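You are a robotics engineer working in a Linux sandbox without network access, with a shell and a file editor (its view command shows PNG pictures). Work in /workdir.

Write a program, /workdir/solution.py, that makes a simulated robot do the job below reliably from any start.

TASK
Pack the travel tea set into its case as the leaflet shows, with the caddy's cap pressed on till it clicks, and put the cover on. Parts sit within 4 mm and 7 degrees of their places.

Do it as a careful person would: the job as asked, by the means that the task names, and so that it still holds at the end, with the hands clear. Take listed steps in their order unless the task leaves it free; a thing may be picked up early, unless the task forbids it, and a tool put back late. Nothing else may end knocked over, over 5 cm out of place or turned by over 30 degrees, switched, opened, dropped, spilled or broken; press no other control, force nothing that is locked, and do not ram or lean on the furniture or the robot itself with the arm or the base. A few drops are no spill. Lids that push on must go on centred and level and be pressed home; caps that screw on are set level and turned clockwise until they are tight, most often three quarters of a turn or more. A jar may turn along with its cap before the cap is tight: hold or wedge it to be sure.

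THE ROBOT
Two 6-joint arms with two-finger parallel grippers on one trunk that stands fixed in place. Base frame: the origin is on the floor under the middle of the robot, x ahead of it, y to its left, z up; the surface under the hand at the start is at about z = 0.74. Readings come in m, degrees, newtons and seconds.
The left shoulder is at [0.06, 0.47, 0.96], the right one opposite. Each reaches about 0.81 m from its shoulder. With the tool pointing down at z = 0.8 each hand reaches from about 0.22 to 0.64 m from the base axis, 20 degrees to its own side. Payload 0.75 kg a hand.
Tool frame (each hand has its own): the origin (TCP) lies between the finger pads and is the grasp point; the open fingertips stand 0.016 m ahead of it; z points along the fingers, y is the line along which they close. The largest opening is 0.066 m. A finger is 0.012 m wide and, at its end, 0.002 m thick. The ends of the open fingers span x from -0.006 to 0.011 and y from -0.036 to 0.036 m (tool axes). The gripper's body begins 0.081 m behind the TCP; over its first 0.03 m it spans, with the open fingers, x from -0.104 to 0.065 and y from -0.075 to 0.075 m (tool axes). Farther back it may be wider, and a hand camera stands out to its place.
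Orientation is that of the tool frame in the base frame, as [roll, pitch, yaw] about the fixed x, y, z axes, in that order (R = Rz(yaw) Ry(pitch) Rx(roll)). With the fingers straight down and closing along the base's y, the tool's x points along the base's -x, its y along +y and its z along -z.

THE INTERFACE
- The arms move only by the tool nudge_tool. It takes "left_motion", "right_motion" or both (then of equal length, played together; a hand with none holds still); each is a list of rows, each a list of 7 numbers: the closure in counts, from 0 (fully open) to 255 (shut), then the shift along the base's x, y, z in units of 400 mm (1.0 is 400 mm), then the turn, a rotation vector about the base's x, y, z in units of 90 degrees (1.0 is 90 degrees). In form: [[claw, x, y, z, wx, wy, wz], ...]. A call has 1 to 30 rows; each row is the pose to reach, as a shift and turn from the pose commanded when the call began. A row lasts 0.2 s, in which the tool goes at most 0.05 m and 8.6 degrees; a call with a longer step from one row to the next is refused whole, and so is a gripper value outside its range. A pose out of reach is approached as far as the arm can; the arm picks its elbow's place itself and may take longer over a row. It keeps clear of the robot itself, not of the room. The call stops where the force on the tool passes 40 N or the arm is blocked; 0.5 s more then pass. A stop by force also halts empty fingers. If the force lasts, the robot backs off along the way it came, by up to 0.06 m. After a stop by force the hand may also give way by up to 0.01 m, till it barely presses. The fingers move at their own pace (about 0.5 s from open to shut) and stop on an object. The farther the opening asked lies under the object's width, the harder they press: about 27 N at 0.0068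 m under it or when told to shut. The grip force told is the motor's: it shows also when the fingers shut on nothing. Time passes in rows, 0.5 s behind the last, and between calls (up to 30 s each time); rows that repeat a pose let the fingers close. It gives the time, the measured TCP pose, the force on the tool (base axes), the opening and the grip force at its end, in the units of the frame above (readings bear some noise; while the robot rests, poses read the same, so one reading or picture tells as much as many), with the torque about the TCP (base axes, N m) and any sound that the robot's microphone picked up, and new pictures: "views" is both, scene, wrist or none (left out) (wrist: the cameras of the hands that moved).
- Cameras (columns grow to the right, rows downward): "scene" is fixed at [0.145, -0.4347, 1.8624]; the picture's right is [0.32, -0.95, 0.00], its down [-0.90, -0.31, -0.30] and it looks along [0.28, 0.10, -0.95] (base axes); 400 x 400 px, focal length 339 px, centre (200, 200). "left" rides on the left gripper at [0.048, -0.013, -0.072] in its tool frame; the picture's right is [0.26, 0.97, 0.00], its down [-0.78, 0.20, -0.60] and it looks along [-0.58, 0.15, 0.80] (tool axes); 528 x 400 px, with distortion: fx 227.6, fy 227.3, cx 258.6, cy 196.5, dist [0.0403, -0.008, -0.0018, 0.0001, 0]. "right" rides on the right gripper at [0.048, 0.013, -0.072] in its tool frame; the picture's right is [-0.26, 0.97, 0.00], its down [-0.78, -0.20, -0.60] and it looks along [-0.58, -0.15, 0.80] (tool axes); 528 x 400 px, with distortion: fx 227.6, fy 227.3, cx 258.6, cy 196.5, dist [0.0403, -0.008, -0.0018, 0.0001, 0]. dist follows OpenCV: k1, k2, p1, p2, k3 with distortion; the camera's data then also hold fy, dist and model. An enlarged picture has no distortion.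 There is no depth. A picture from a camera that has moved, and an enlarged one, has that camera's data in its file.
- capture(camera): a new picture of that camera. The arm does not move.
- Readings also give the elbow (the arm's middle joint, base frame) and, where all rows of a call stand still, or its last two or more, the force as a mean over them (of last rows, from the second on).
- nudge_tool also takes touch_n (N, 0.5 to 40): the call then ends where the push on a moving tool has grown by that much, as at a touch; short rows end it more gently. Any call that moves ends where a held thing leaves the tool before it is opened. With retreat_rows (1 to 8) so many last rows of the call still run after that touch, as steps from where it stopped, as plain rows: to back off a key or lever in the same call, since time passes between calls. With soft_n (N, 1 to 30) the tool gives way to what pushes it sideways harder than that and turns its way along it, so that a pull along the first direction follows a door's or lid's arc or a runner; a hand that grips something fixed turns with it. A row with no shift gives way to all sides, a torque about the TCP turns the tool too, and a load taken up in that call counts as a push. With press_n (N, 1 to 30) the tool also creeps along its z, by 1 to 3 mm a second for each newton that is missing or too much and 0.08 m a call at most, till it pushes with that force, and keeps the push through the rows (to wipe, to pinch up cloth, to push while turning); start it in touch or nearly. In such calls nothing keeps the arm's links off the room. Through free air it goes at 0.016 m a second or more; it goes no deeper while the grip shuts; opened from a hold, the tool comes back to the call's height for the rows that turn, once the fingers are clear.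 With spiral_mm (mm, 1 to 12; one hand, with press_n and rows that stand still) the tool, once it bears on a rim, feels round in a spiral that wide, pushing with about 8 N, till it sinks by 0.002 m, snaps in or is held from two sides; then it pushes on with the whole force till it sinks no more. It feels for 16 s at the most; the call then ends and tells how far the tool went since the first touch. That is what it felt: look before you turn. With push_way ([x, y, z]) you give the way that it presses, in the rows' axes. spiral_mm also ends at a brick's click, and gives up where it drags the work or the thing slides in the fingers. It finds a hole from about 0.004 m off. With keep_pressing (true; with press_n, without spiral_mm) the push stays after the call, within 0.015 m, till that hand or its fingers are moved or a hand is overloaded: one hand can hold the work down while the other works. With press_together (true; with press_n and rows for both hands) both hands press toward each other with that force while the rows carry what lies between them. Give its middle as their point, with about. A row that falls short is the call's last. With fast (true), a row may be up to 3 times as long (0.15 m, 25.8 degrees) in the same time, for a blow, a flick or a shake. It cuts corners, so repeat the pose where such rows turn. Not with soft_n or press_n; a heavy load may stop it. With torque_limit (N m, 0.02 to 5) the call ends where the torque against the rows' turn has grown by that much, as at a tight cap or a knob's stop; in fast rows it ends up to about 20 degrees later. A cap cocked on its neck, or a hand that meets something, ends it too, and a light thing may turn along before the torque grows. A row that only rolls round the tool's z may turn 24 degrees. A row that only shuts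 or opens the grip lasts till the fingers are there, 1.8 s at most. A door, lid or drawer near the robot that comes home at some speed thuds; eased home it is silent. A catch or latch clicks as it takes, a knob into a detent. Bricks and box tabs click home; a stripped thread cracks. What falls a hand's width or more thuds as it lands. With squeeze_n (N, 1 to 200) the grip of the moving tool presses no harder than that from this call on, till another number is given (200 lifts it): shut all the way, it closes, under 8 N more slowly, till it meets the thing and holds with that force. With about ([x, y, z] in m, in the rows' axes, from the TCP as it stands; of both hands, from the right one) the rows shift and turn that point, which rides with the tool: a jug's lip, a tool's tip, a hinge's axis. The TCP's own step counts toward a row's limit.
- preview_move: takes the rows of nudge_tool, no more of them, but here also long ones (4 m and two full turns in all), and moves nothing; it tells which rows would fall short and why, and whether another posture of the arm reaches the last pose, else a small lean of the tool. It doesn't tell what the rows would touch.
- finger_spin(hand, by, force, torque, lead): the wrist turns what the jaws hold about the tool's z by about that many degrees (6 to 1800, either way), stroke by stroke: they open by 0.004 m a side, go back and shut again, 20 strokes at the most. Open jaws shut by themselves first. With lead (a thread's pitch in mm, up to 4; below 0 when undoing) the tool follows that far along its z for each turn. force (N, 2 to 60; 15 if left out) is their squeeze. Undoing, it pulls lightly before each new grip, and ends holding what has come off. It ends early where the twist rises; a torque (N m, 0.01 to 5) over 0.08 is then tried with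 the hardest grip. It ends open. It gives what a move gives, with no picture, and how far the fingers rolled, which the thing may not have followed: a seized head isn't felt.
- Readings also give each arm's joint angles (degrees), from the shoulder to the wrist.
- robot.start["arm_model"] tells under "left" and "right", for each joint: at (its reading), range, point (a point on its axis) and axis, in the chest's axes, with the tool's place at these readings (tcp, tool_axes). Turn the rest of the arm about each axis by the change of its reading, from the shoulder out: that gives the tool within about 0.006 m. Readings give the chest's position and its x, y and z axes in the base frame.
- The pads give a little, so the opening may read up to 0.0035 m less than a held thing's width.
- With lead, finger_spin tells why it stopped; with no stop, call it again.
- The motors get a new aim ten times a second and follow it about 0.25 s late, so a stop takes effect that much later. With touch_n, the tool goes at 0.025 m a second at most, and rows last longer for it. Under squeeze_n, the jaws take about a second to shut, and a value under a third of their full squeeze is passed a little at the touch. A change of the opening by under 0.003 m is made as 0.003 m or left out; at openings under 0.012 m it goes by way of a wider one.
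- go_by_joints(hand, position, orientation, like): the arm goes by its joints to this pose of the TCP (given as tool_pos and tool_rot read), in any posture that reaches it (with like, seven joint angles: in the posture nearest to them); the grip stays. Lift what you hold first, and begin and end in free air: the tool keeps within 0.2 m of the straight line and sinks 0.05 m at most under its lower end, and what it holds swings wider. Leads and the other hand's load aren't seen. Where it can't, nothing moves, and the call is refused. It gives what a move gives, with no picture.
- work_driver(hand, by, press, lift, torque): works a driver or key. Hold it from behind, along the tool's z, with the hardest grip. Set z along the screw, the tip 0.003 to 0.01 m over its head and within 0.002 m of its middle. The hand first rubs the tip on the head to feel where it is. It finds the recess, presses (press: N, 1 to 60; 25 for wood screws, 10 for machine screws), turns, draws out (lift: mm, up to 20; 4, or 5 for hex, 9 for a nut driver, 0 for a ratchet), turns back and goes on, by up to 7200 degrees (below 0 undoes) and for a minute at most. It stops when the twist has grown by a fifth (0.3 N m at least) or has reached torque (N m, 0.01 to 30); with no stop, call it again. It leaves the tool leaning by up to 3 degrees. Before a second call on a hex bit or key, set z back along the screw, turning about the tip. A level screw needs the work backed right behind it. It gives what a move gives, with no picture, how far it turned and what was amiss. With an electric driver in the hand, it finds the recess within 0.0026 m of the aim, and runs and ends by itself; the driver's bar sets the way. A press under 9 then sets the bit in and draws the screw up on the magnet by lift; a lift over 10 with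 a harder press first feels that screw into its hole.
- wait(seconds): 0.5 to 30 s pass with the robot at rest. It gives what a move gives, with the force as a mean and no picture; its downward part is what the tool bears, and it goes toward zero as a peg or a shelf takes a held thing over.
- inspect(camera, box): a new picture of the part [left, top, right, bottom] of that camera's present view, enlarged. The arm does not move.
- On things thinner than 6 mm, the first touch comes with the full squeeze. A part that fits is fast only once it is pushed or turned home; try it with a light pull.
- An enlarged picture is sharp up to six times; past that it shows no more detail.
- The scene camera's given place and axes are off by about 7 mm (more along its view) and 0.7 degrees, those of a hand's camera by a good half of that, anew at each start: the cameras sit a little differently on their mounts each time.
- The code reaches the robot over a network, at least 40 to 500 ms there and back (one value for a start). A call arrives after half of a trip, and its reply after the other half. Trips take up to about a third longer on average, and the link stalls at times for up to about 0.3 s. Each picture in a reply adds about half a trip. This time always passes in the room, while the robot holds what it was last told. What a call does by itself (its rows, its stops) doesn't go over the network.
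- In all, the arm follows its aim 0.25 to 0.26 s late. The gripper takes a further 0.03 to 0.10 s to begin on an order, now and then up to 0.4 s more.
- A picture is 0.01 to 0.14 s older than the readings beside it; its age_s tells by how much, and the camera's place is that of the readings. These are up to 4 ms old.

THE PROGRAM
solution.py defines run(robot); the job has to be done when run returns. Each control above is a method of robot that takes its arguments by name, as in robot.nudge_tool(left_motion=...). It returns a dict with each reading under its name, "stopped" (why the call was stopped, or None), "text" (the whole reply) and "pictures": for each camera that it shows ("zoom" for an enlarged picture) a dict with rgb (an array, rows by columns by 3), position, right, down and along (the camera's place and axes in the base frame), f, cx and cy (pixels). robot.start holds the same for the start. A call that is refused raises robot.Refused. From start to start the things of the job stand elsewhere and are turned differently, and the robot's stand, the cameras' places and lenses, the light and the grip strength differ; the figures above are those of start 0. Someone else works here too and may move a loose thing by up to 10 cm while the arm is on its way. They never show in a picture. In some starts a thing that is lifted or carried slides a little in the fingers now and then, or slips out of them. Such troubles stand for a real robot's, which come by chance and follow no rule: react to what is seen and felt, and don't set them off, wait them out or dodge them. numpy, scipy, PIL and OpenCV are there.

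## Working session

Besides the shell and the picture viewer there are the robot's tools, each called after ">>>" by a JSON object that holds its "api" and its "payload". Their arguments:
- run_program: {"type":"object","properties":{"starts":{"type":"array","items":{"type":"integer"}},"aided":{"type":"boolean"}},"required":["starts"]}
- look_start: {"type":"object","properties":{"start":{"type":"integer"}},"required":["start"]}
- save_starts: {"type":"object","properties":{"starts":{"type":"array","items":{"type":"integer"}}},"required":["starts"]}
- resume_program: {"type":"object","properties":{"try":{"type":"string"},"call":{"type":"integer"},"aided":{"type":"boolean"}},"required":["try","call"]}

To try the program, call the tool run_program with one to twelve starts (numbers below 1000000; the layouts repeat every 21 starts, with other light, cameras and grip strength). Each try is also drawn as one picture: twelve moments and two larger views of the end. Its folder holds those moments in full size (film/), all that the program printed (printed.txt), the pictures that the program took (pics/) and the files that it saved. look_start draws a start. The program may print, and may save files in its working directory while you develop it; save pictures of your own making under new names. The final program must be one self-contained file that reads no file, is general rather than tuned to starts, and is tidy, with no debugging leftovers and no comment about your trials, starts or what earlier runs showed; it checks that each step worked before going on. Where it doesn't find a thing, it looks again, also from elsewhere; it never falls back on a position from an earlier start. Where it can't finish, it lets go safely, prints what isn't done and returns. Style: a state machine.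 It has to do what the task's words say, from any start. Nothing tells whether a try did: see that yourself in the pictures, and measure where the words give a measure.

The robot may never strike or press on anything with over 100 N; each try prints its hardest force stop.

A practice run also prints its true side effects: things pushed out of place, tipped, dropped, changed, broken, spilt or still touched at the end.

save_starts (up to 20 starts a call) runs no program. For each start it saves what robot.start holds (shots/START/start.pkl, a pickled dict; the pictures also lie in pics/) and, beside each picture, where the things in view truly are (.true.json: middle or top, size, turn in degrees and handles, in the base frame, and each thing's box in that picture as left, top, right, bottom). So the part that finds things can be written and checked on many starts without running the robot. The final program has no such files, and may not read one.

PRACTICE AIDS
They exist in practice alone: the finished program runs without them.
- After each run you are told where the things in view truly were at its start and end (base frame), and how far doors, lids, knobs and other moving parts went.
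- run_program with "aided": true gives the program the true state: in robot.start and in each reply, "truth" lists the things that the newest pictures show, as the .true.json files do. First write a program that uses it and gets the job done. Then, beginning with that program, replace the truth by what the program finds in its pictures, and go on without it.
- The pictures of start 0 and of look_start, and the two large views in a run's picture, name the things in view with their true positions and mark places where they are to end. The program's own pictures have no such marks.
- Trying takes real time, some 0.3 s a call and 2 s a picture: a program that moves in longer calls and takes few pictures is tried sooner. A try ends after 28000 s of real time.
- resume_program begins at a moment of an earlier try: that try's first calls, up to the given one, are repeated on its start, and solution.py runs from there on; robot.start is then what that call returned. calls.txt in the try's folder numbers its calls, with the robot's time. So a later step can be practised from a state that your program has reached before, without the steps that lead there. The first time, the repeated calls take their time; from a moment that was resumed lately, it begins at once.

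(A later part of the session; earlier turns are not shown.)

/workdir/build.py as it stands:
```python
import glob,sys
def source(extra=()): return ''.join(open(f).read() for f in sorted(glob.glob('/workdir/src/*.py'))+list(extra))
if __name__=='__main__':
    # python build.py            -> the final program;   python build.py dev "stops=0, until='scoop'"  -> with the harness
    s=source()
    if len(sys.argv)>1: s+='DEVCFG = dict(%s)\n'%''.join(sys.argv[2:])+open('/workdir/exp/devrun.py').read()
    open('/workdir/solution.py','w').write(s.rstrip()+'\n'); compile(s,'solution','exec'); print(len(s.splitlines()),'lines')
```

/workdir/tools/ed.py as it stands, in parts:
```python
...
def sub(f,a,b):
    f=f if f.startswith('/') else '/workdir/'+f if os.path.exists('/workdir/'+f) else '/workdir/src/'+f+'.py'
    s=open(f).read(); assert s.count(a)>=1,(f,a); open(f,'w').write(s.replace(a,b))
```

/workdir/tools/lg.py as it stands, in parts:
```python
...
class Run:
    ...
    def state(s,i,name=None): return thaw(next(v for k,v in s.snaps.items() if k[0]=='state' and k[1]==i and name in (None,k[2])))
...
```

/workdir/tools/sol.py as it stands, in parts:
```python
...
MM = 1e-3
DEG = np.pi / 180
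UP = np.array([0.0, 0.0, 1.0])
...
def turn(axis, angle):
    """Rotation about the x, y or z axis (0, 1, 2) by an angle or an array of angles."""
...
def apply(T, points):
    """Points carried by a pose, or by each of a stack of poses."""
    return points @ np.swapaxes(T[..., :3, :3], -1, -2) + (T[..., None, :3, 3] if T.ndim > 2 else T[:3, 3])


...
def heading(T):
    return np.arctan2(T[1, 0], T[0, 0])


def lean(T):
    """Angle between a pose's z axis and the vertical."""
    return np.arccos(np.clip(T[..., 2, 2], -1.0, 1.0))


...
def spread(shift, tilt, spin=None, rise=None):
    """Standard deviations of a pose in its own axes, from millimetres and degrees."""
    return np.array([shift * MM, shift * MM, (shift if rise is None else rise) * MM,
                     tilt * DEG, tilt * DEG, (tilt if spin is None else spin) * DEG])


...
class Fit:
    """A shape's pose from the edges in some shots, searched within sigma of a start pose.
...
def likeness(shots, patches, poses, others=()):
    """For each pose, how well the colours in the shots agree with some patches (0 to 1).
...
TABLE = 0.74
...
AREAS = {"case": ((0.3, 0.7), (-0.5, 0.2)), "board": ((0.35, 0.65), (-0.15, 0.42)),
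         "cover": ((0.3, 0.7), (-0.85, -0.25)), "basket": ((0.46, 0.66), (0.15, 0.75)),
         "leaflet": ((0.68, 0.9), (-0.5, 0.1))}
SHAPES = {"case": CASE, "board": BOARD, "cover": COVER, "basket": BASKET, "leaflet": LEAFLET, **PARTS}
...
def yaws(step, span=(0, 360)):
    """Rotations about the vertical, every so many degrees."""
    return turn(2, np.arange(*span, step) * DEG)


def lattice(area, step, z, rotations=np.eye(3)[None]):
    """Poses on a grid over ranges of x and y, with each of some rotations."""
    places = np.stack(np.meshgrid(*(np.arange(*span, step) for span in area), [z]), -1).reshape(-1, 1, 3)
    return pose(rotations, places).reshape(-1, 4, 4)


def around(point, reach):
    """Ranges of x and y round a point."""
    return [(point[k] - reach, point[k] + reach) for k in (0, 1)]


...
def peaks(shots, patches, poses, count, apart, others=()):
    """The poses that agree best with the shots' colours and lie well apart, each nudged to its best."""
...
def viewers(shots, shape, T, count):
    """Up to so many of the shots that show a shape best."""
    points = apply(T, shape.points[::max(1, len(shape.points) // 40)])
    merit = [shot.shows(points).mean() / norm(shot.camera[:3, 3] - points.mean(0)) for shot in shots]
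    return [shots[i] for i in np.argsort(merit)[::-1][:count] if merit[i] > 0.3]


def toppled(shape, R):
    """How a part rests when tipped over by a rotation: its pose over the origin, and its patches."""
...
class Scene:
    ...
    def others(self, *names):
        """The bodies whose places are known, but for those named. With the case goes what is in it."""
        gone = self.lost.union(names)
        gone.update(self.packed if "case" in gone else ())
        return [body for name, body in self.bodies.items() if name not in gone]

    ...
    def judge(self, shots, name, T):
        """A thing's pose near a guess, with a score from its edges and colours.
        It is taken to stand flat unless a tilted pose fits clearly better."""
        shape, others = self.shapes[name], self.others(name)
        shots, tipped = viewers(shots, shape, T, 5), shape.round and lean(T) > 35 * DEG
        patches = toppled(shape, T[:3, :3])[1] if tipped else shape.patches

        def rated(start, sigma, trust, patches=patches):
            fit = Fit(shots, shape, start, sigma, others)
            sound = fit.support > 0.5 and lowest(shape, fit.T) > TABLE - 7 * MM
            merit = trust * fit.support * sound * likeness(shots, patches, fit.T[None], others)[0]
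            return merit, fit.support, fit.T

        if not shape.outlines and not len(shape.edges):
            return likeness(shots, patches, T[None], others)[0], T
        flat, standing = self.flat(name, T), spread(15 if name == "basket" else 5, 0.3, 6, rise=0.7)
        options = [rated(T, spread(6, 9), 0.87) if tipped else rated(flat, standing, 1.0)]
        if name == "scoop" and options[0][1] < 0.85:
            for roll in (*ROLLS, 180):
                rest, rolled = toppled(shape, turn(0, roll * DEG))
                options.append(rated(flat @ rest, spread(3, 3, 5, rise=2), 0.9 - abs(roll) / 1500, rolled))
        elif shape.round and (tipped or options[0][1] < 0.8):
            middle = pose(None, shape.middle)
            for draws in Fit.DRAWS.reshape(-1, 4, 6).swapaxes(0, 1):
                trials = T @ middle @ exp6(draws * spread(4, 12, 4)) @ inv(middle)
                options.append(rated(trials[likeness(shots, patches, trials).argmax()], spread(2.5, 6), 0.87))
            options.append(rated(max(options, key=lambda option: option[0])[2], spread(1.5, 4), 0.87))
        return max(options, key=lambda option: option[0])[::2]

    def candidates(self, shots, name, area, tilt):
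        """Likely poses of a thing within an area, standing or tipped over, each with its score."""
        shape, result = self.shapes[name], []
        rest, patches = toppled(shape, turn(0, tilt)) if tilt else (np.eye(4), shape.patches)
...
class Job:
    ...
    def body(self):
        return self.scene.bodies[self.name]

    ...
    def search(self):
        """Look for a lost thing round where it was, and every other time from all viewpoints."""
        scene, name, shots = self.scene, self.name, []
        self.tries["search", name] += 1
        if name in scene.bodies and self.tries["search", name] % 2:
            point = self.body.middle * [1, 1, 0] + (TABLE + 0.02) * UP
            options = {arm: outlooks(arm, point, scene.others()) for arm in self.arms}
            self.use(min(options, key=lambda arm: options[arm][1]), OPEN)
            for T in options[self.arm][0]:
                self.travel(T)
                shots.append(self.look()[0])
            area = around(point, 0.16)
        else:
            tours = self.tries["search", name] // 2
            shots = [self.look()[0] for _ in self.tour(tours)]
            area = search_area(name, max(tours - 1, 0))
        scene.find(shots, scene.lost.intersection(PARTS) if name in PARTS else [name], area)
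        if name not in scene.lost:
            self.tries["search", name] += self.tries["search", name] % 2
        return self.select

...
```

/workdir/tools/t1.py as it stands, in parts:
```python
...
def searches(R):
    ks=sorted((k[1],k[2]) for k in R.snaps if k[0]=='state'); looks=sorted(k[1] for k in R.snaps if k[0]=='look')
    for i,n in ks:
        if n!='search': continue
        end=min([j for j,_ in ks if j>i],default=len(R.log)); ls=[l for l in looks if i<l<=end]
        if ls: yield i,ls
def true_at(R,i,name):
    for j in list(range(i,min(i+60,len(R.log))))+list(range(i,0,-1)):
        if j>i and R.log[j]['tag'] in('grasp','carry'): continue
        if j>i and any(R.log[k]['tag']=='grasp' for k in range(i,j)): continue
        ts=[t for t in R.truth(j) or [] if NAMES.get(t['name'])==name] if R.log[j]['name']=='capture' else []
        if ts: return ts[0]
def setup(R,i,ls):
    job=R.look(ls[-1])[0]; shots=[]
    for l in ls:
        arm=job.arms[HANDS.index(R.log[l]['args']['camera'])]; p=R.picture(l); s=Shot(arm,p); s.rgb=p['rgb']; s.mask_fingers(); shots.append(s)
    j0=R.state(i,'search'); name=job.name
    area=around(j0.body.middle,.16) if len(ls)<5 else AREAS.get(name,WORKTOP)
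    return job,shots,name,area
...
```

```bash
cd /workdir; cat src/c_view.py; cat exp/devrun.py
```

```text
# ---------------------------------------------------------------- pictures and edge fitting

GAMMA, CLOSE_BY = 2.2, 0.15
LIP_LIGHT = np.float32([0.3, 0.45, 0.75])  # how much red, green and blue tell a lip from what is beside it


def camera_pose(picture):
    u, _, v = np.linalg.svd(np.stack([picture["right"], picture["down"], picture["along"]], 1))
    return pose(u @ v, picture["position"])


def read(image, uv):
    """An image's values at pixel places."""
    if uv.ndim == 2:
        return read(image, uv[None])[0]
    uv = uv.astype(np.float32)
    return cv2.remap(image, uv[..., 0], uv[..., 1], cv2.INTER_LINEAR)


class Shot:
    """A hand camera's picture, with the joint readings and the opening that go with it.
    play is how far the joints were off their readings in this one shot."""

    def __init__(self, arm, picture):
        self.arm, self.fingers, self.play, self.cached = arm, fingers(arm.width), np.zeros(6), (None, None)
        self.q = joints(arm.given_base, camera_pose(picture) @ inv(arm.given_mount))
        self.focal = np.float32([picture["f"], picture["fy"]])
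        self.centre = np.float32([picture["cx"], picture["cy"]]) - 0.5
        self.distortion = np.float32(picture["dist"])
        self.light = cv2.GaussianBlur(picture["rgb"].astype(np.float32) ** GAMMA, (0, 0), 0.7)
        self.colour, self.paints = np.log(self.light ** (1 / GAMMA) + 12) @ TINTS, {}
        self.open = np.zeros(self.light.shape[:2], np.uint8)
        self.open[2:-2, 2:-2] = 255

    @property
    def tool(self):
        q = self.q + self.arm.offset + self.play
        key = q.tobytes() + self.arm.base.tobytes()
        if key != self.cached[0]:
            self.cached = key, chain(self.arm.base, q)[0]
        return self.cached[1]

    @property
    def camera(self):
        return self.tool @ self.arm.mount

    def mask(self, shape, T):
        """Leave out the pixels that a shape hides, and return them."""
        mask = np.zeros_like(self.open)
        for piece in shape.pieces:
            hull = cv2.convexHull(self.pixels(apply(inv(self.camera) @ T, piece.points)).astype(np.float32))
            cv2.fillConvexPoly(mask, np.round(hull).astype(np.int32), 255)
        self.open[cv2.dilate(mask, np.ones((7, 7))) > 0] = 0
        return mask

    def mask_fingers(self):
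        """Leave out the fingers, and take their grey as the colour reference."""
        inside = self.colour[cv2.erode(self.mask(self.fingers, self.tool), np.ones((9, 9))) > 0]
        self.colour -= np.median(inside[inside[:, 0] <= np.percentile(inside[:, 0], 75)], axis=0)

    def painted(self, paints):
        """A picture of how well each pixel fits any of some paints (0 to 255)."""
        for name in set(paints) - set(self.paints):
            off = np.square((self.colour - PAINTS[name][:3]) / PAINTS[name][3:]) @ np.float32([1, 1, 1]) / 7
            self.paints[name] = (255 / (1 + off * off * off)).astype(np.uint8)
        return functools.reduce(np.maximum, (self.paints[name] for name in paints))

    def pixels(self, P):
        """Pixel places of points given in the camera's frame."""
        depth = np.maximum(P[..., 2], MM)
        x, y = np.clip(P[..., 0] / depth, -9, 9), np.clip(P[..., 1] / depth, -9, 9)
        k1, k2, p1, p2, k3 = self.distortion
        r = np.minimum(x * x + y * y, 3.0)
        gain = 1 + r * (k1 + r * (k2 + r * k3)) + 2 * p1 * y + 2 * p2 * x
        return np.stack([x * gain + p2 * r, y * gain + p1 * r], -1) * self.focal + self.centre

    def shows(self, points):
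        """Which points of the room lie in the open part of the picture."""
        uv = self.pixels(apply(inv(self.camera), points)).round().astype(int)
        return self.open[np.clip(uv[..., 1], 0, len(self.open) - 1), np.clip(uv[..., 0], 0, len(self.open[0]) - 1)] > 0

    def samples(self, shape, T, others):
        """A shape's visible drawn edges, and its silhouettes where they keep clear of those."""
        camera, fallen = self.camera, lean(T) > 35 * DEG
        seen, eye = inv(camera) @ T, apply(inv(T), camera[:3, 3])
        parts = [lip(shape.fine, eye) if fallen or norm(eye - shape.middle) < CLOSE_BY else shape.edges]
        for piece, count, low, high in shape.outlines:
            P, tangents = piece.outline(eye, count)
            parts.append(np.c_[P, tangents, np.zeros(count)][fallen | (P[:, 2] > low * MM) & (P[:, 2] < high * MM)])
        rows = np.concatenate(parts)
        some = np.flatnonzero(self.shows(apply(T, rows[:, :3])))
        some = some[~hidden(camera[:3, 3], apply(T, rows[some, :3]), [Body("", shape.walls, T)], -0.6 * MM)]
        P, drawn = apply(seen, rows[some, :3]), some < len(parts[0])
        uv = self.pixels(P)
        apart = norm(uv[:, None] - uv[drawn], axis=2).min(1, initial=np.inf)
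        rows = rows[some[drawn | (apart > 3 + 0.4 / np.maximum(P[:, 2], 0.05))]]
        return rows[~hidden(camera[:3, 3], apply(T, rows[:, :3]), others, 1.5 * MM)]

    def edges(self, shape, T, others):
        """A shape's visible edge samples: pixel, normal, band half width, and slope by pose."""
        inside = [Body(body.name, body.shape, T @ body.T) for body in shape.contents]
        rows = self.samples(shape, T, [*others, *inside])
        for body, placed in zip(shape.contents, inside):
            own = self.samples(body.shape, placed.T, [*others, Body("", shape, T), *(set(inside) - {placed})])
            rows = np.r_[rows, np.c_[apply(body.T, own[:, :3]), own[:, 3:6] @ body.T[:3, :3].T, own[:, 6]]]
        T = inv(self.camera) @ T
        P = apply(T, rows[:, :3])
        uv = self.pixels(P)
        tangent = unit(self.pixels(P + 1e-4 * rows[:, 3:6] @ T[:3, :3].T) - uv)
        normal = np.stack([tangent[:, 1], -tangent[:, 0]], 1)
        slope = np.stack([((self.pixels(P + 1e-5 * T[:3, k]) - uv) * normal).sum(1) / 1e-5 for k in range(3)], 1)
        return uv, normal, rows[:, 6] * norm(slope, axis=1), np.c_[slope, np.cross(rows[:, :3], slope)]

    def response(self, uv, normal, band, offsets):
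        """How much like an edge, or like a bright band, the picture is along each normal."""
        tangent = normal[:, None, ::-1] * [-1, 1]
        at = uv[:, None] + offsets[:, None] * normal[:, None]

        def colours(by):
            there = at + by[:, None, None] * normal[:, None]
            return sum(read(self.light, there + k * tangent) for k in (-1, 0, 1)) / 3

        reach = np.where(band > 0, band * 1.3 + 1.2, 1.0)
        before, after = colours(-reach), colours(reach)
        level = GAMMA * ((before + after).mean(1, keepdims=True) / 2 + 16 ** GAMMA)
        strength = norm((after - before) / level, axis=2)
        strength[(band[:, None] < 0) & ((after - before).sum(2) > 0)] *= 0.2
        if (band > 0).any():
            middle = (colours(-0.4 * band) + colours(0.4 * band)) / 2
            rise, fall = (np.maximum((middle - side) / level @ LIP_LIGHT, 0) for side in (before, after))
            strength = np.where(band[:, None] > 0, np.minimum(rise, fall) + 0.3 * np.sqrt(rise * fall), strength)
        sides = reach[:, None, None] * normal[:, None]
        return strength * (read(self.open, at - sides) > 250) * (read(self.open, at + sides) > 250)


def hidden(eye, P, bodies, margin):
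    """Which points lie behind any of the bodies, grown by a margin, as seen from an eye."""
    result = np.zeros(len(P), bool)
    far = norm(P - eye, axis=1)
    rays = (P - eye) / far[:, None]
    for body in bodies:
        middle = body.middle - eye
        nearest = rays @ middle
        half = np.sqrt(np.maximum((body.shape.size + 3 * MM) ** 2 - (middle @ middle - nearest ** 2), 0))
        end = np.minimum(nearest + half, far - (MM if margin < 0 else 5 * MM))
        some = np.flatnonzero((half > 0) & (end > nearest - half) & ~result)
        if len(some):
            at = end[some, None] - np.linspace(0, 1, 16) ** 1.7 * (end - nearest + half)[some, None]
            result[some] = body.gap(eye + rays[some, None] * at[..., None]).min(1) < margin
    return result


class Fit:
    """A shape's pose from the edges in some shots, searched within sigma of a start pose.

    sigma is in the shape's own axes, or in those of a pivot. information is the weight of the
    result and support the share of edges that agree with it.
    """

    DRAWS = np.random.default_rng(0).normal(size=(600, 6)) * np.linspace(0, 1.3, 600)[:, None] ** 0.5

    def __init__(self, shots, shape, start, sigma, others=(), pivot=None):
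        self.T, self.information, self.support, self.count = start, np.zeros((6, 6)), 0.0, 0
        self.root = frame_twists(start if pivot is None else pivot, start) * sigma
        for search in (2.2, 0.7, 0.0, 0.0):
            seen = [(shot, shot.edges(shape, self.T, others)) for shot in shots]
            seen = [(shot, edges) for shot, edges in seen if len(edges[0]) > 7]
            self.count = sum(len(edges[0]) for _, edges in seen)
            if self.count < 12:
                self.support = 0.0
                return
            J = np.concatenate([edges[3] for _, edges in seen])
            width = np.clip(search * np.percentile(norm(J @ self.root, axis=1), 80), 3.0, 30.0)
            offsets = np.arange(-np.ceil(width) - 1, np.ceil(width) + 1.1, 0.5)
            strength = np.concatenate([shot.response(*edges[:3], offsets) for shot, edges in seen]).astype(np.float32)
            starts = self._search(strength, offsets, J, self.root * search / 2.2) if width > 3.0 else []
            results = self._refine(strength, offsets, J, log6(inv(start) @ self.T), [np.zeros(6), *starts])
            _, x, self.information, self.support = max(results, key=lambda result: result[0])
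            self.T = self.T @ exp6(x)

    @property
    def merit(self):
        """The support, marked down where it rests on few samples."""
        return self.support * self.count / (self.count + 12)

    def _search(self, strength, offsets, J, root):
        """A few small pose changes that lay many samples on edges, by random search."""
        slopes, every, centres = 2 * (J @ root).T, np.arange(len(J)), np.zeros((1, 6))
        for scale in (1.0, 0.45, 0.2):
            merit = cv2.GaussianBlur(strength / (strength + 0.15), (0, 1), sigmaX=max(1.0, 0.33 * offsets[-1] * scale))
            trials = np.resize(centres, self.DRAWS.shape) + scale * self.DRAWS
            moves = trials @ slopes
            index = np.clip(np.round(moves - 2 * offsets[0]).astype(int), 0, len(offsets) - 1)
            score, chosen = merit[every, index].mean(1) - 0.001 * (trials ** 2).sum(1), []
            for _ in range(5):
                chosen.append(score.argmax())
                score[np.abs(moves - moves[chosen[-1]]).mean(1) < 0.3 * offsets[-1] * scale ** 0.5] = -np.inf
            centres = trials[chosen]
        return centres @ root.T

    def _refine(self, strength, offsets, J, strayed, starts):
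        """Robust least squares on the nearest strong edge of each sample. For each start it gives
        the result's merit, the pose change, its information and its support."""
        a, b, c = strength[:, :-2], strength[:, 1:-1], strength[:, 2:]
        peak = np.where((b >= a) & (b > c) & (b > 0.04) & (a > 0) & (c > 0), b / (b + 0.15), 0.0)
        place = offsets[1:-1] + 0.25 * np.clip((a - c) / np.minimum(a - 2 * b + c, -1e-6), -1, 1)
        stiffness, every = inv(self.root @ self.root.T), np.arange(len(J))
        blur = np.hypot(0.9, 0.3 * MM * norm(J[:, :3], axis=1))[:, None]
        place, J = place / blur, J / blur
        for x in starts:
            for tolerance in np.geomspace(max(1.5, offsets[-1] / 8), 1.2, 5):
                miss = place - (J @ x)[:, None]
                best = (peak ** 2 * np.exp(-0.5 * (miss / (1.5 * tolerance)) ** 2)).argmax(1)
                miss, found = miss[every, best], peak[every, best]
                weight = min(1.0, 60 / len(J)) / 0.5 ** 2 * found / (1 + (miss / tolerance) ** 2) ** 2
                information = J.T @ (J * weight[:, None])
                x = x + np.linalg.solve(information + stiffness, J.T @ (weight * miss) - stiffness @ (strayed + x))
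            support = float(np.mean(np.minimum(found / 0.4, 1) * np.exp(-0.5 * miss ** 2)))
            yield support - 0.002 * (strayed + x) @ stiffness @ (strayed + x), x, information, support


def agreement(shots, patch, poses, others, unseen):
    """For each pose, the share of a patch's visible points that show its paint, or unseen if none shows."""
    points, normals, paints, poses = np.float32(patch[0]), np.float32(patch[1]), patch[2], np.float32(poses)
    P, N = apply(poses, points), normals @ np.swapaxes(poses[:, :3, :3], 1, 2)
    middles, size = P.mean(1), norm(points - points.mean(0), axis=1).max()
    agreed, seen = np.zeros((2, len(poses)))
    for shot in shots:
        camera = shot.camera.astype(np.float32)
        C = (middles - camera[:3, 3]) @ camera[:3, :3]
        some = np.flatnonzero((np.abs(C[:, :2]) < C[:, 2:] * [1.2, 0.9] + 1.5 * size).all(1))
        if len(some):
            rays = P[some] - camera[:3, 3]
            far = np.einsum("ijk,ijk->ij", rays, rays)
            facing = -np.einsum("ijk,ijk->ij", rays, N[some]) / np.sqrt(far)
            uv = shot.pixels((rays.reshape(-1, 3) @ camera[:3, :3]).reshape(rays.shape))
            weight = (read(shot.open, uv) > 250) * np.clip(3 * facing - 0.3, 0, 1) / (0.3 + far / 0.09)
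            if others and weight.any():
                weight[weight > 0] *= ~hidden(camera[:3, 3], P[some][weight > 0], others, 1.5 * MM)
            agreed[some] += (weight * read(shot.painted(paints), uv)).mean(1) / 255
            seen[some] += weight.mean(1)
    return (agreed + 0.08 * unseen) / (seen + 0.08)


def likeness(shots, patches, poses, others=()):
    """For each pose, how well the colours in the shots agree with some patches (0 to 1).
    Of many poses, only the better ones are tried on the later patches."""
    score, left = np.ones(len(poses)), np.arange(len(poses))
    for later, patch in enumerate(patches):
        left = left[np.argsort(-score[left])[:max(300, len(left) // 5)]] if later else left
        for chunk in np.array_split(left, len(left) // 8000 + 1):
            score[chunk] *= agreement(shots, patch, poses[chunk], others, 0.45 if later else 0.25) + 0.05
    result = np.zeros(len(poses))
    result[left] = score[left] ** (1 / len(patches)) - 0.05
    return result




# ======== development harness
import pickle, time, traceback, copy, os
np.set_printoptions(suppress=True, precision=1, linewidth=200)
DEV = dict(blocked=6, stops=2, calls=1000, cpu=500, wall=2400, until=None, quiet=False)
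DEV.update(DEVCFG)
class Abort(Exception): pass
NAMES = {'fitted tea case':'case','clay brewing pot':'pot','sharing pitcher':'pitcher','sealed travel caddy':'caddy','steel infuser':'infuser','clay pot lid':'lid','bamboo tea scoop':'scoop','bamboo case cover':'cover','travel caddy cap':'cap','tea ware board':'board'}
class Logged:
    def __init__(s, robot):
        s.robot, s.start, s.Refused, s.log, s.tag, s.truth, s.stops, s.t0, s.c0 = robot, robot.start, robot.Refused, [], "", [], 0, time.time(), time.process_time()
        s.log.append(dict(name="start", tag="", args={}, out=dict(robot.start)))
    def __getattr__(s, name):
        def call(**k):
            o = getattr(s.robot, name)(**k); d = dict(o)
            d["pictures"] = {c: {a: b for a, b in p.items() if a != "rgb"} for c, p in (o.get("pictures") or {}).items()}
            s.log.append(dict(name=name, tag=s.tag, args=k, out=d))
            if name == "capture": s.truth = o.get("truth") or []
            s.stops += bool(o.get("stopped") and "left the" not in o["stopped"])
            for line in o["text"].splitlines():
                if not line.startswith(("left_", "right_", "left joints", "right joints", "clock", "chest", "head", "taken", "truth", "stops so")): print("   TEXT", len(s.log) - 1, line[:130])
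            if s.stops > DEV["stops"] or len(s.log) > DEV["calls"] or time.process_time() - s.c0 > DEV["cpu"] or time.time() - s.t0 > DEV["wall"]: raise Abort()
            return o
        return call
def snapshot(job):
    rs = [(a.robot, a.reply) for a in job.arms]
    for a in job.arms: a.robot, a.reply = None, {k: v for k, v in a.reply.items() if k not in ("pictures", "truth")}
    import io
    class P(pickle.Pickler):
        def persistent_id(s, o):
            if isinstance(o, Shape): return "shape:" + next((n for n, v in SHAPES.items() if v is o), "case")
            if isinstance(o, type) and o.__module__ == Job.__module__: return "class:" + o.__name__
            if isinstance(o, Shot): return "shot:"
        def reducer_override(s, o):
            if type(o).__module__ == Job.__module__ and not isinstance(o, type): return object.__new__, (type(o),), o.__dict__
            return NotImplemented
    f = io.BytesIO(); P(f).dump(job)
    for a, (r, y) in zip(job.arms, rs): a.robot, a.reply = r, y
    return f.getvalue()
def terr(robot, name, T):
    c = apply(T, SHAPES[name].middle)
    ts = [t for t in robot.truth if NAMES.get(t["name"]) == name or ("cup" in name and t["name"] == "tasting cup")]
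    if not ts: return "-"
    t = min(ts, key=lambda t: norm(np.array(t["centre"]) - c))
    return "%s tilt %.0f/%s" % ((c - t["centre"]) / MM, lean(T) / DEG, t["tilt"]) + ("" if SHAPES[name].round else " yaw %.1f" % ((heading(T) / DEG - t["yaw"] + 90) % 180 - 90))
def run(robot):
    import contextlib
    with open("trace.txt", "w", buffering=1) as f, contextlib.redirect_stdout(f): run_(robot)
    lines = open("trace.txt").read().splitlines()
    print("\n".join(l[:250] for l in lines[-2:]))
def run_(robot):
    robot = Logged(robot); job = Job(robot); snaps = {}
    out = []
    look0 = Job.look
    def look(s, focus=None, *a, **k):
        snaps["look", len(robot.log)] = (focus, snapshot(s))
        r = look0(s, focus, *a, **k); B = s.scene.bodies; F = r[1]
        print("   look %d: %d seen%s" % (len(robot.log) - 1, len(F), " LOST %s" % s.scene.lost if s.scene.lost else ""),
              "| %s %s %s" % (focus, "%.2f" % F[focus].support if focus in F else "UNSEEN", terr(robot, focus, B[focus].T)) if focus else "",
              "| held %.2f %s grip %s" % (F[s.name].support if s.name in F else -1, terr(robot, s.name, s.arm.tool @ inv(s.grip)), log6(inv(s.leg.grip) @ s.grip) / [MM, MM, MM, DEG, DEG, DEG]) if s.grip is not None else "")
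        return r
    Job.look = look
    straight0, init0 = Arm.straight, Blocked.__init__
    def straight(s, T, *a, **k):
        straight0(s, T, *a, **k); s.miss = (s.tool - T)[:3, 3] / MM
        if robot.tag in ("set_down", "press", "insert"): print("      %d miss" % (len(robot.log) - 1), s.miss, "f", np.array(s.reply[s.hand + "_contact_force"]), "gap %.1f" % (job.gap() / MM) if job.grip is not None else "")
    Arm.straight = straight
    def init(s, *a): print("   BLOCKED", len(robot.log) - 1, str(a)[:80], [f.name for f in traceback.extract_stack()[-6:-1]]); init0(s, *a)
    Blocked.__init__ = init
    rng = np.random.default_rng(int(abs(robot.start["left_tool_pos"][0] + 3 * robot.start["right_tool_pos"][2] + robot.start["pictures"]["left"]["f"]) * 1e5) + DEV.get("seed", 0))
    if DEV.get("steps"): STEPS[:] = DEV["steps"]
    todo = {n: rng.choice(DEV.get("modes", ["lift", "lift", "way", "goal", "seat"])) for n in DEV.get("drop", ())}
    carry0 = Job.carry
    def carry(s):
        mode = todo.get(s.name)
        if mode is None or (mode == "seat" and not s.parent): return carry0(s)
        del todo[s.name]
        s.lift(); s.look()
        if mode != "lift":
            A, B = s.arm.tool, raised(s.aim(0.0), s.cloud())
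            s.travel(between(A, B, 10)[rng.integers(2, 9) if mode == "way" else 9])
        for _ in range(30):
            a, tilt = rng.uniform(0, 2 * np.pi), rng.uniform(*DEV.get("tilt", (5, 50))) * DEG * (0.15 if s.name == "cover" else 1)
            c = apply(s.arm.tool @ inv(s.grip), s.body.shape.middle)
            T = raised(pose(None, c) @ exp6(np.r_[0, 0, 0, tilt * np.cos(a), tilt * np.sin(a), 0]) @ pose(None, -c) @ s.arm.tool, s.cloud())
            if strain(s.arm, T) < 8 and clearance(T[None], s.cloud(), s.scene.others(s.name))[0] > 0.005: s.arm.straight(T); break
        else: tilt = 0
        s.arm.grip(OPEN); robot.wait(seconds=1.5); robot.capture(camera="scene")
        ts = [t for t in robot.truth if NAMES.get(t["name"]) == s.name]
        print("   DROP %d %s %s let go at %s tilt %.0f ->" % (len(robot.log) - 1, s.name, mode, np.round(apply(s.arm.tool @ inv(s.grip), s.body.shape.middle), 3).tolist(), tilt / DEG), [(t["centre"], t["tilt"]) for t in ts])
        raise Blocked("injected")
    Job.carry = carry
    state = job.survey
    try:
        while state:
            robot.tag = state.__name__; snaps["state", len(robot.log) - 1, state.__name__] = snapshot(job)
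            a = job.arm
            if state.__name__ == "approach":
                g = job.leg; print("== %s %s cost %.1f tilt %.0f/%.0f %s" % (job.name, g.arm.hand, g.cost, 180 - lean(g.take) / DEG, 180 - lean(g.leave) / DEG, "seat" if g.goal is None else np.round(g.goal[:3, 3], 3).tolist()),
                                   "t=%.0f cpu=%.0f wall=%.0f" % (max(a.reply["clock"] for a in job.arms), time.process_time() - robot.c0, time.time() - robot.t0))
            elif state.__name__ not in ("select", "grasp", "check"):
                print("%d %s %s" % (len(robot.log) - 1, state.__name__, job.name), "w=%.1f f=%s" % (a.width / MM, np.array(a.reply[a.hand + "_contact_force"])))
            if DEV["until"] in job.done or job.tries["blocked"] > DEV["blocked"]: break
            state = job.step(state)
    except Exception:
        print(traceback.format_exc()[-900:])
    Job.look, Arm.straight, Blocked.__init__, Job.carry = look0, straight0, init0, carry0
    pickle.dump((robot.log, snaps), open("log.pkl", "wb"))
    print("END calls=%d t=%.0f cpu=%.0f wall=%.0f" % (len(robot.log), max(a.reply["clock"] for a in job.arms), time.process_time() - robot.c0, time.time() - robot.t0), "left:", [n for n in SEATS if n not in job.done], {k: v for k, v in job.tries.items() if k not in SEATS and k != "survey" and v or v > 2})
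```

```bash
cd /workdir/tools; grep -n "DROP" ../runs/0*_start*/trace.txt | grep cover | cut -c1-220; sed -n 205,236p ../runs/029_start220/trace.txt | cut -c1-200; cat lg.py | head -70; sed -n 1,60p ../src/a_core.py
```

```text
../runs/029_start216/trace.txt:229:   DROP 453 cover goal let go at [0.502, -0.139, 0.912] tilt 0 -> [([0.506, -0.135, 0.81], 0)]
../runs/029_start218/trace.txt:263:   DROP 539 cover goal let go at [0.506, -0.164, 0.921] tilt 4 -> [([0.504, -0.163, 0.81], 0)]
../runs/029_start219/trace.txt:238:   DROP 478 cover lift let go at [0.48, -0.553, 0.917] tilt 3 -> [([0.476, -0.546, 0.8], 0)]
../runs/029_start220/trace.txt:229:   DROP 444 cover way let go at [0.503, -0.378, 0.912] tilt 3 -> [([0.516, -0.353, 0.828], 11)]
../runs/029_start221/trace.txt:225:   DROP 450 cover lift let go at [0.482, -0.49, 0.92] tilt 4 -> [([0.485, -0.481, 0.8], 0)]
402 carry infuser w=52.4 f=[-7.7 -7.8  0.8]
   look 404: 4 seen  | held 0.93 [-2.4  5.  -0.7] tilt 0/0 grip [-1.2 -0.   0.  -0.   0.3 -0.1]
406 line_up infuser w=52.1 f=[15.1  8.7 -2.9]
   look 407: 4 seen | case 0.89 [-1.2  5.  -0.6] tilt 0/0 yaw 1.1 | held 0.90 [-1.5  4.5 -1.1] tilt 1/1 grip [-1.7 -0.1 -1.  -0.2  1.2 -0.1]
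   look 409: 4 seen | case 0.90 [-1.1  5.  -0.6] tilt 0/0 yaw 1.2 | held 0.91 [-1.7  4.9 -1. ] tilt 0/0 grip [-1.7 -0.1 -1.  -0.2  1.2 -0. ]
   look 411: 3 seen | case 0.90 [-0.8  4.5 -0.6] tilt 0/0 yaw 1.4 | held 0.90 [-1.2  5.2 -0.9] tilt 1/1 grip [-1.7 -0.  -1.  -0.1  1.2 -0.1]
411 insert infuser w=52.1 f=[-8.3 -3.1  1.5]
      412 miss [ 0.8 -0.1  0.2] f [-3.7 -2.2  2.2] gap 30.3
      413 miss [0.4 0.8 2.4] f [-2.1 -0.8  4. ] gap 22.2
      414 miss [ 4.9  2.2 16.7] f [-6.3 -4.5 13.7] gap 15.5
   look 415: 3 seen  | held 0.89 [-1.1  5.1 -1.5] tilt 12/11 grip [-3.7  0.1  0.4  0.4 11.2 -0.1]
      417 miss [0.3 0.8 0.5] f [12.3  7.4 -3.7] gap 20.0
      418 miss [1.1 1.  2.9] f [1.8 1.4 4.3] gap 1.0
   look 419: 3 seen  | held 0.89 [-1.1  4.5 -1. ] tilt 5/4 grip [-4.6  0.1  1.1  0.4 15.7 -0.1]
419 release infuser w=52.1 f=[1.8 1.4 4.3]
   look 423: 3 seen | infuser 0.94 [-0.5  6.1 -1.1] tilt 2/0 
423 accept infuser w=65.9 f=[ 4.6  3.1 -4. ]
423 preview cover w=65.9 f=[ 4.6  3.1 -4. ]
   look 425: 2 seen | case 0.83 [-1.1  4.4 -0.6] tilt 0/0 yaw 1.1 
== cover right cost 0.2 tilt 0/0 seat t=899 cpu=104 wall=939
   look 430: 1 seen | cover 0.96 [ 3.3  4.3 -1. ] tilt 0/0 yaw 0.9 
   look 432: 1 seen | cover 0.94 [ 3.9  4.1 -1.1] tilt 0/0 yaw 0.9 
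435 carry cover w=15.7 f=[-1.5  1.4  3.6]
   look 437: 1 seen  | held 0.85 [ 3.2  3.3 -2.3] tilt 0/0 yaw 1.0 grip [ 0.3 -0.3  0.2 -0.4  0.6  0. ]
   DROP 444 cover way let go at [0.503, -0.378, 0.912] tilt 3 -> [([0.516, -0.353, 0.828], 11)]
   BLOCKED 444 ('injected',) ['<module>', 'run', 'run_', 'step', 'carry']
444 recover cover w=65.9 f=[4.4 0.4 1.6]
445 search cover w=0.0 f=[ 2.   1.1 -0.4]
   look 449: 0 seen LOST {'cover'}  
   look 451: 0 seen LOST {'cover'}  
   look 453: 0 seen LOST {'cover'}  
453 search cover w=65.9 f=[-5.7 -0.3 -0.2]
import sys,pickle,glob,io,json,os; from dev import *
def rundir(run): return f'/workdir/runs/{run}' if os.path.isdir(f'/workdir/runs/{run}') else sorted(glob.glob(f'/workdir/runs/{run}*'))[0]
def load(run): return pickle.load(open(rundir(run)+'/log.pkl','rb'))
def thaw(data):
    class U(pickle.Unpickler):
        def find_class(s,m,n): return Exception if n=='Refused' else super().find_class(m,n)
        def persistent_load(s,k):
            a,b=k.split(':'); return SHAPES.get(b) if a=='shape' else getattr(sol,b) if a=='class' else None
    j=U(io.BytesIO(data)).load(); S=j.scene
    if S.packed: S.shapes=dict(SHAPES); S.shapes['case']=S.bodies['case'].shape=filled(S.packed)
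    return j
class Run:
    def __init__(s,run):
        s.dir=rundir(run); s.log,s.snaps=load(run)
        fs=sorted(glob.glob(s.dir+'/pics/*.png'),key=lambda f:int(os.path.basename(f).split('_')[0]))
        fs=[f for f in fs if not os.path.basename(f).startswith('000')]
        s.files=dict(zip([i for i,e in enumerate(s.log) if e['name']=='capture'],fs))
    def picture(s,i):
        p=dict(list(s.log[i]['out']['pictures'].values())[0]); p['rgb']=cv2.imread(s.files[i])[...,::-1].copy(); return p
    def look(s,i):
        "job before look i, its focus, and the (masked) shot"
        focus,data=s.snaps['look',i]; job=thaw(data); p=s.picture(i); shot=Shot(job.arm,p); shot.rgb=p['rgb']; shot.play=job.arm.play.copy(); shot.mask_fingers()
        return job,focus,shot
    def state(s,i,name=None): return thaw(next(v for k,v in s.snaps.items() if k[0]=='state' and k[1]==i and name in (None,k[2])))
    def truth(s,i): return s.log[i]['out'].get('truth')
def crop(shot,bodies,box=None,S=2.0,others=()):
    im=cv2.resize(shot.rgb,None,fx=S,fy=S,interpolation=cv2.INTER_CUBIC); im=np.uint8(255*(im/255.)**.8)
    for k,b in enumerate(bodies):
        for u in shot.edges(b.shape,b.T,others)[0]: cv2.circle(im,tuple(int(x) for x in np.round((u+.5)*S-.5)),1,[(255,0,255),(0,255,255),(0,255,0)][k%3],-1)
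    return im if box is None else im[int(box[1]*S):int(box[3]*S),int(box[0]*S):int(box[2]*S)]
if __name__=='__main__':
    log,snaps=load(sys.argv[1]); a,b=int(sys.argv[2]),int(sys.argv[3])
    for i in range(a,min(b+1,len(log))):
        e=log[i]; o=e['out']
        if e['name']!='nudge_tool': print(i,e['name'],e['tag']); continue
        h='left' if 'left_motion' in e['args'] else 'right'; r=np.array(e['args'][h+'_motion'])
        print(i,e['tag'][:8],h[0],len(r),'d',(r[-1,1:4]*400).round(0),(r[-1,4:]*90).round(0),'p',(np.array(o[h+'_tool_pos'])*1e3).round(1),'q',np.array(o[h+'_joint angles'])[[0,1,3,4,5,6]].round(0),'f',np.array(o[h+'_contact_force']).round(0),'w%.1f'%(o[h+'_grip_width']*1e3),'STOP' if o['stopped'] else '',o.get('heard',''))
"""Pack the travel tea set into its case in the leaflet's order and put the cover on.

The hand cameras fit the edges of known shapes. The same fits calibrate both arms, so that
things can be set down to about a millimetre. A state machine (see Job) takes each part from
where it lies to its place, by way of a free spot on the table where one arm cannot do both.
"""
import collections
import copy
import dataclasses
import functools
import itertools

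import cv2
import numpy as np
from scipy.linalg import block_diag
from scipy.spatial import ConvexHull
from scipy.spatial.transform import Rotation

MM = 1e-3
DEG = np.pi / 180
UP = np.array([0.0, 0.0, 1.0])
HANDS = ("left", "right")
inv = np.linalg.inv
norm = np.linalg.norm


# ---------------------------------------------------------------- poses

def pose(rotation=None, position=(0.0, 0.0, 0.0)):
    """A 4 x 4 pose, or a stack of them."""
    rotation = np.eye(3) if rotation is None else np.asarray(rotation)
    position = np.asarray(position, float)
    T = np.zeros(np.broadcast_shapes(rotation.shape[:-2], position.shape[:-1]) + (4, 4))
    T[..., :3, :3], T[..., :3, 3], T[..., 3, 3] = rotation, position, 1.0
    return T


def turn(axis, angle):
    """Rotation about the x, y or z axis (0, 1, 2) by an angle or an array of angles."""
    c, s = np.cos(angle), np.sin(angle)
    i, j = (axis + 1) % 3, (axis + 2) % 3
    R = np.zeros(np.shape(angle) + (3, 3))
    R[..., axis, axis], R[..., i, i], R[..., j, j], R[..., j, i], R[..., i, j] = 1.0, c, c, s, -s
    return R


def exp6(x):
    """The pose for a shift and a rotation vector."""
    return pose(Rotation.from_rotvec(x[..., 3:]).as_matrix(), x[..., :3])


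def log6(T):
    """The shift and the rotation vector of a pose."""
    return np.r_[T[:3, 3], Rotation.from_matrix(T[:3, :3]).as_rotvec()]


def apply(T, points):
    """Points carried by a pose, or by each of a stack of poses."""
    return points @ np.swapaxes(T[..., :3, :3], -1, -2) + (T[..., None, :3, 3] if T.ndim > 2 else T[:3, 3])
```

View /workdir/runs/029_start220/film.png

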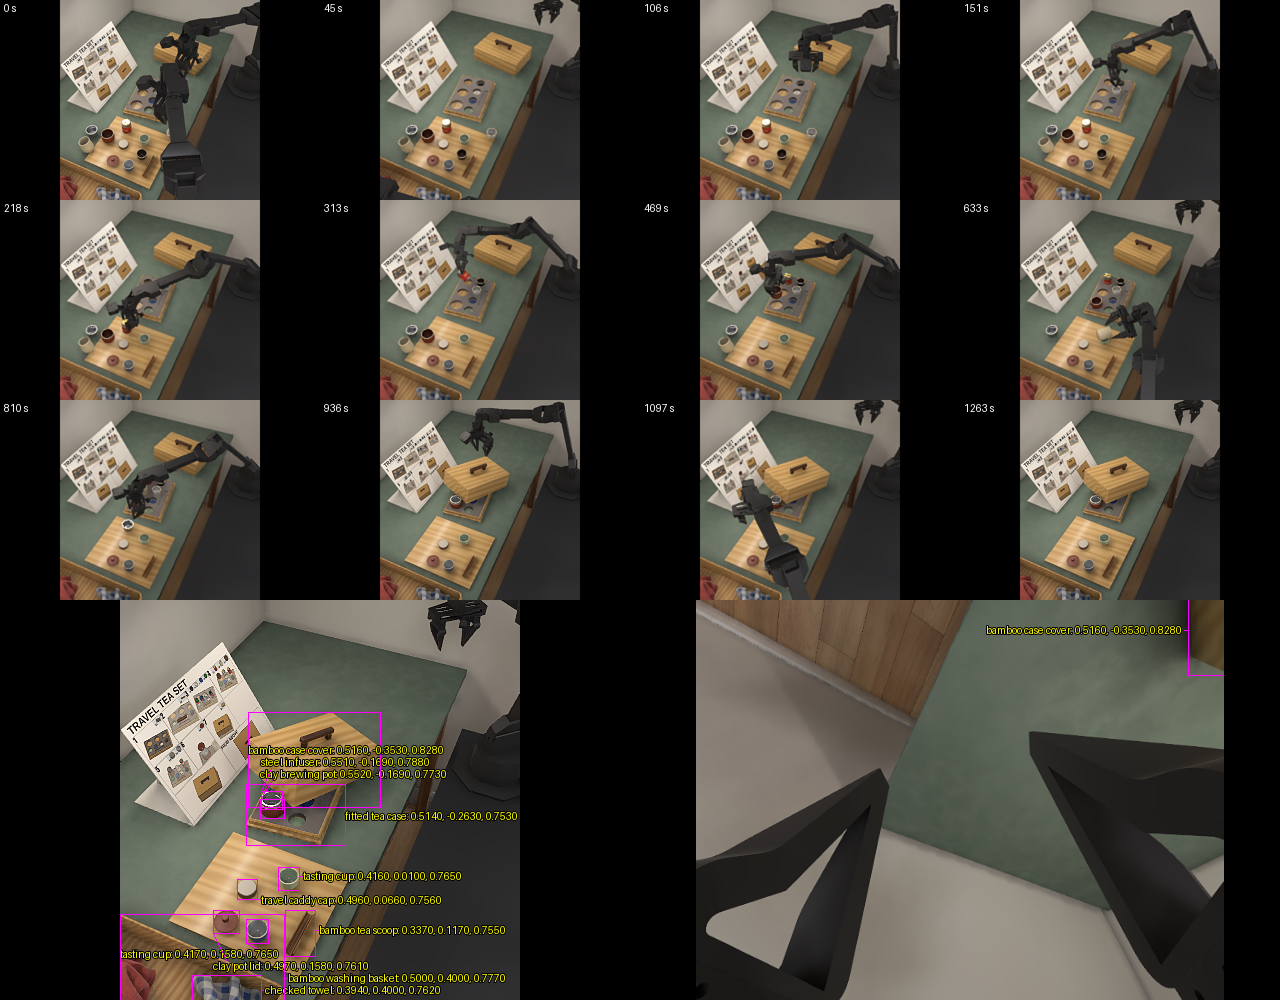

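```bash
cd /workdir; python build.py >/dev/null; cd tools; cat > u1.py <<'E'
from t1 import *
run=sys.argv[1]
R=Run(run)
for at,ls in list(searches(R)):
    job,shots,name,area=setup(R,at,ls)
    if name!='cover': continue
    t=true_at(R,at,name); sh=SHAPES[name]; S=job.scene; S.lost.add(name)
    area=around(R.state(at,'search').body.middle,.16)
    print(at,len(ls),t['centre'],t['tilt'],t['yaw'])
    poses=lattice(area,.02,TABLE,yaws(10))
    for score,T in peaks(shots,sh.patches,poses,3,.06,S.others(name)):
        print('  flat %.2f'%score,((apply(T,sh.middle)-t['centre'])/MM).round(0),'yaw %.0f'%(heading(T)/DEG))
    T0=peaks(shots,sh.patches,poses,1,.06,S.others(name))[0][1]; sv=viewers(shots,sh,T0,5)
    for ax,a in ((0,14),(0,-14),(1,11),(1,-11)):
        rest,P=toppled(sh,turn(ax,a*DEG)); T=T0@rest
        for sg in (spread(15,6),spread(5,2)):
            f=Fit(sv,sh,T,sg,S.others(name)); T=f.T
        print('    ',ax,a,'sup %.2f n%d'%(f.support,f.count),((apply(T,sh.middle)-t['centre'])/MM).round(0),'tilt %.0f'%(lean(T)/DEG),'like %.2f %.2f'%(likeness(sv,sh.patches,T[None],S.others(name))[0],likeness(sv,P,T[None],S.others(name))[0]))
    if at>495: break
E
time python u1.py 029_start220; grep -n "def spread" -A6 ../src/*.py; grep -n "GROUND\b" ../src/b_shapes.py; grep -n "def frame(" -A8 ../src/b_shapes.py
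```

```text
445 3 [0.516, -0.353, 0.828] 11 -116.0
  flat 0.63 [ 13.  14. -29.] yaw 59
  flat 0.59 [-132.  117.  -29.] yaw -11
  flat 0.56 [ -9. -40. -29.] yaw 65
     0 14 sup 0.41 n450 [ -8. -30.   2.] tilt 15 like 0.37 0.32
     0 -14 sup 0.31 n385 [  6. -35.   6.] tilt 13 like 0.28 0.19
     1 11 sup 0.29 n378 [-28. -53. -10.] tilt 7 like 0.53 0.46
     1 -11 sup 0.54 n390 [-20. -38. -10.] tilt 11 like 0.55 0.47
453 17 [0.516, -0.353, 0.828] 11 -116.0
  flat 0.80 [ 15. -15. -29.] yaw -124
  flat 0.59 [ 55.  15. -29.] yaw -159
  flat 0.54 [ 16.  31. -29.] yaw 122
     0 14 sup 0.55 n568 [ 16.   6. -28.] tilt 18 like 0.62 0.55
     0 -14 sup 0.51 n670 [ 6. -0.  8.] tilt 15 like 0.39 0.37
     1 11 sup 0.84 n656 [ 0.  5. -1.] tilt 11 like 0.78 0.77
     1 -11 sup 0.84 n656 [ 0.  5. -1.] tilt 11 like 0.78 0.67
493 3 [0.516, -0.353, 0.828] 11 -116.0
  flat 0.64 [-132.  118.  -29.] yaw 170
  flat 0.59 [ -1.  -7. -29.] yaw 55
  flat 0.52 [  6. -63. -29.] yaw 150
     0 14 sup 0.33 n415 [ 11.  -6. -10.] tilt 25 like 0.36 0.31
     0 -14 sup 0.48 n382 [  1.  -4. -15.] tilt 13 like 0.57 0.47
     1 11 sup 0.40 n422 [  2.   9. -13.] tilt 11 like 0.57 0.48
     1 -11 sup 0.88 n390 [-0.  5. -1.] tilt 11 like 0.59 0.50
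500 17 [0.516, -0.353, 0.828] 11 -116.0
  flat 0.78 [  3. -32. -29.] yaw -125
  flat 0.62 [ 23.  28. -29.] yaw -125
     0 14 sup 0.36 n668 [ 23.   5. -14.] tilt 7 like 0.62 0.58
     0 -14 sup 0.38 n833 [ 23. -18. -23.] tilt 11 like 0.31 0.29
     1 11 sup 0.84 n762 [-0.  5. -1.] tilt 11 like 0.72 0.69
     1 -11 sup 0.33 n790 [  9. -42. -27.] tilt 10 like 0.30 0.28
../src/a_core.py:105:def spread(shift, tilt, spin=None, rise=None):
../src/a_core.py-106-    """Standard deviations of a pose in its own axes, from millimetres and degrees."""
../src/a_core.py-107-    return np.array([shift * MM, shift * MM, (shift if rise is None else rise) * MM,
../src/a_core.py-108-                     tilt * DEG, tilt * DEG, (tilt if spin is None else spin) * DEG])
../src/a_core.py-109-
../src/a_core.py-110-
../src/a_core.py-111-def twists(axes, points, T):
147:GROUND = ("table", "wood", "foam")
156:                  band(wide + 8, 0, 1, 0.3, *GROUND)], fine=[circle(rim, top, 56, ridge=thick)], sole=sole)
177:               frame(62, 21, 4, *GROUND, step=14, out=0.5)]
208:         band(31, 0, 1, 0.3, *GROUND)], sole="steel lit"),
212:         band(31, 0, 1, 0.6, *GROUND)], fine=[circle(21.25, 16, 56), circle(22.7, 14.35, 56)]),
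217:         band(34, 0, 1, 0.3, *GROUND)], sole="steel lit"),
222:        [band(23, 10, 0, 1, "lid"), band(12, 13, 0, 1, "lid", count=8), band(36, 2, 1, 0.8, *GROUND)],
93:def frame(x, y, z, *paints, step=40.0, out=0.0):
94-    """A colour patch along a rectangle."""
95-    rows = rectangle(x, y, z, step)
96-    return rows[:, :3], unit(np.c_[out * rows[:, 4], -out * rows[:, 3], np.ones(len(rows))]), paints
97-
98-
99-class Shape:
100-    """Convex pieces, the edges drawn on them, the silhouettes that are edges too (piece, samples,
101-    lowest and highest z), and the colour patches. Seen from close by, or fallen over, a thing may
real	0m7.961s
user	0m12.033s
sys	0m0.291s
```

```bash
cd /workdir/tools; cat ed.py; python - <<'E'
from ed import *
sub('f_find','''            options.append(rated(max(options, key=lambda option: option[0])[2], spread(1.5, 4), 0.87))
''','''            options.append(rated(max(options, key=lambda option: option[0])[2], spread(1.5, 4), 0.87))
        elif name == "cover" and options[0][1] < 0.75:
            for start in [T] + [flat @ toppled(shape, R @ turn(0, 12 * DEG) @ R.T)[0] for R in yaws(45)]:
                propped = rated(Fit(shots, shape, start, spread(15, 6), others).T, spread(5, 2), 0.87)
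                options += [propped] * (propped[1] > 0.72)
''')
sub('h_job','''            point = self.body.middle * [1, 1, 0] + (TABLE + 0.02) * UP
''','''            point = self.body.middle * [1, 1, 0] + (TABLE + (0.15 if name == "cover" else 0.02)) * UP
''')
sub('f_find','''"cover": ((0.3, 0.7), (-0.85, -0.25))''','''"cover": ((0.3, 0.7), (-0.85, -0.25))''')
E
cd ..; python build.py; cd tools; time python t1.py 029_start220 cover
```

```text
import os
def sub(f,a,b):
    f=f if f.startswith('/') else '/workdir/'+f if os.path.exists('/workdir/'+f) else '/workdir/src/'+f+'.py'
    s=open(f).read(); assert s.count(a)>=1,(f,a); open(f,'w').write(s.replace(a,b))
2000 lines
029_start220 445 cover 3 shots true [0.516, -0.353, 0.828] 11  -> [ 0.  5. -1.] tilt 11  9s
029_start220 453 cover 17 shots true [0.516, -0.353, 0.828] 11  -> [ 0.  5. -1.] tilt 11  12s
real	0m22.910s
user	0m42.848s
sys	0m0.233s
```

```bash
cd /workdir; python build.py dev "stops=4, blocked=14, calls=1400, cpu=900, wall=3400, seed=7, tilt=(3,35), modes=['way'], drop=['cover'], steps=[['pot','pitcher','caddy'],['cover']]"
```

```text
2111 lines
```

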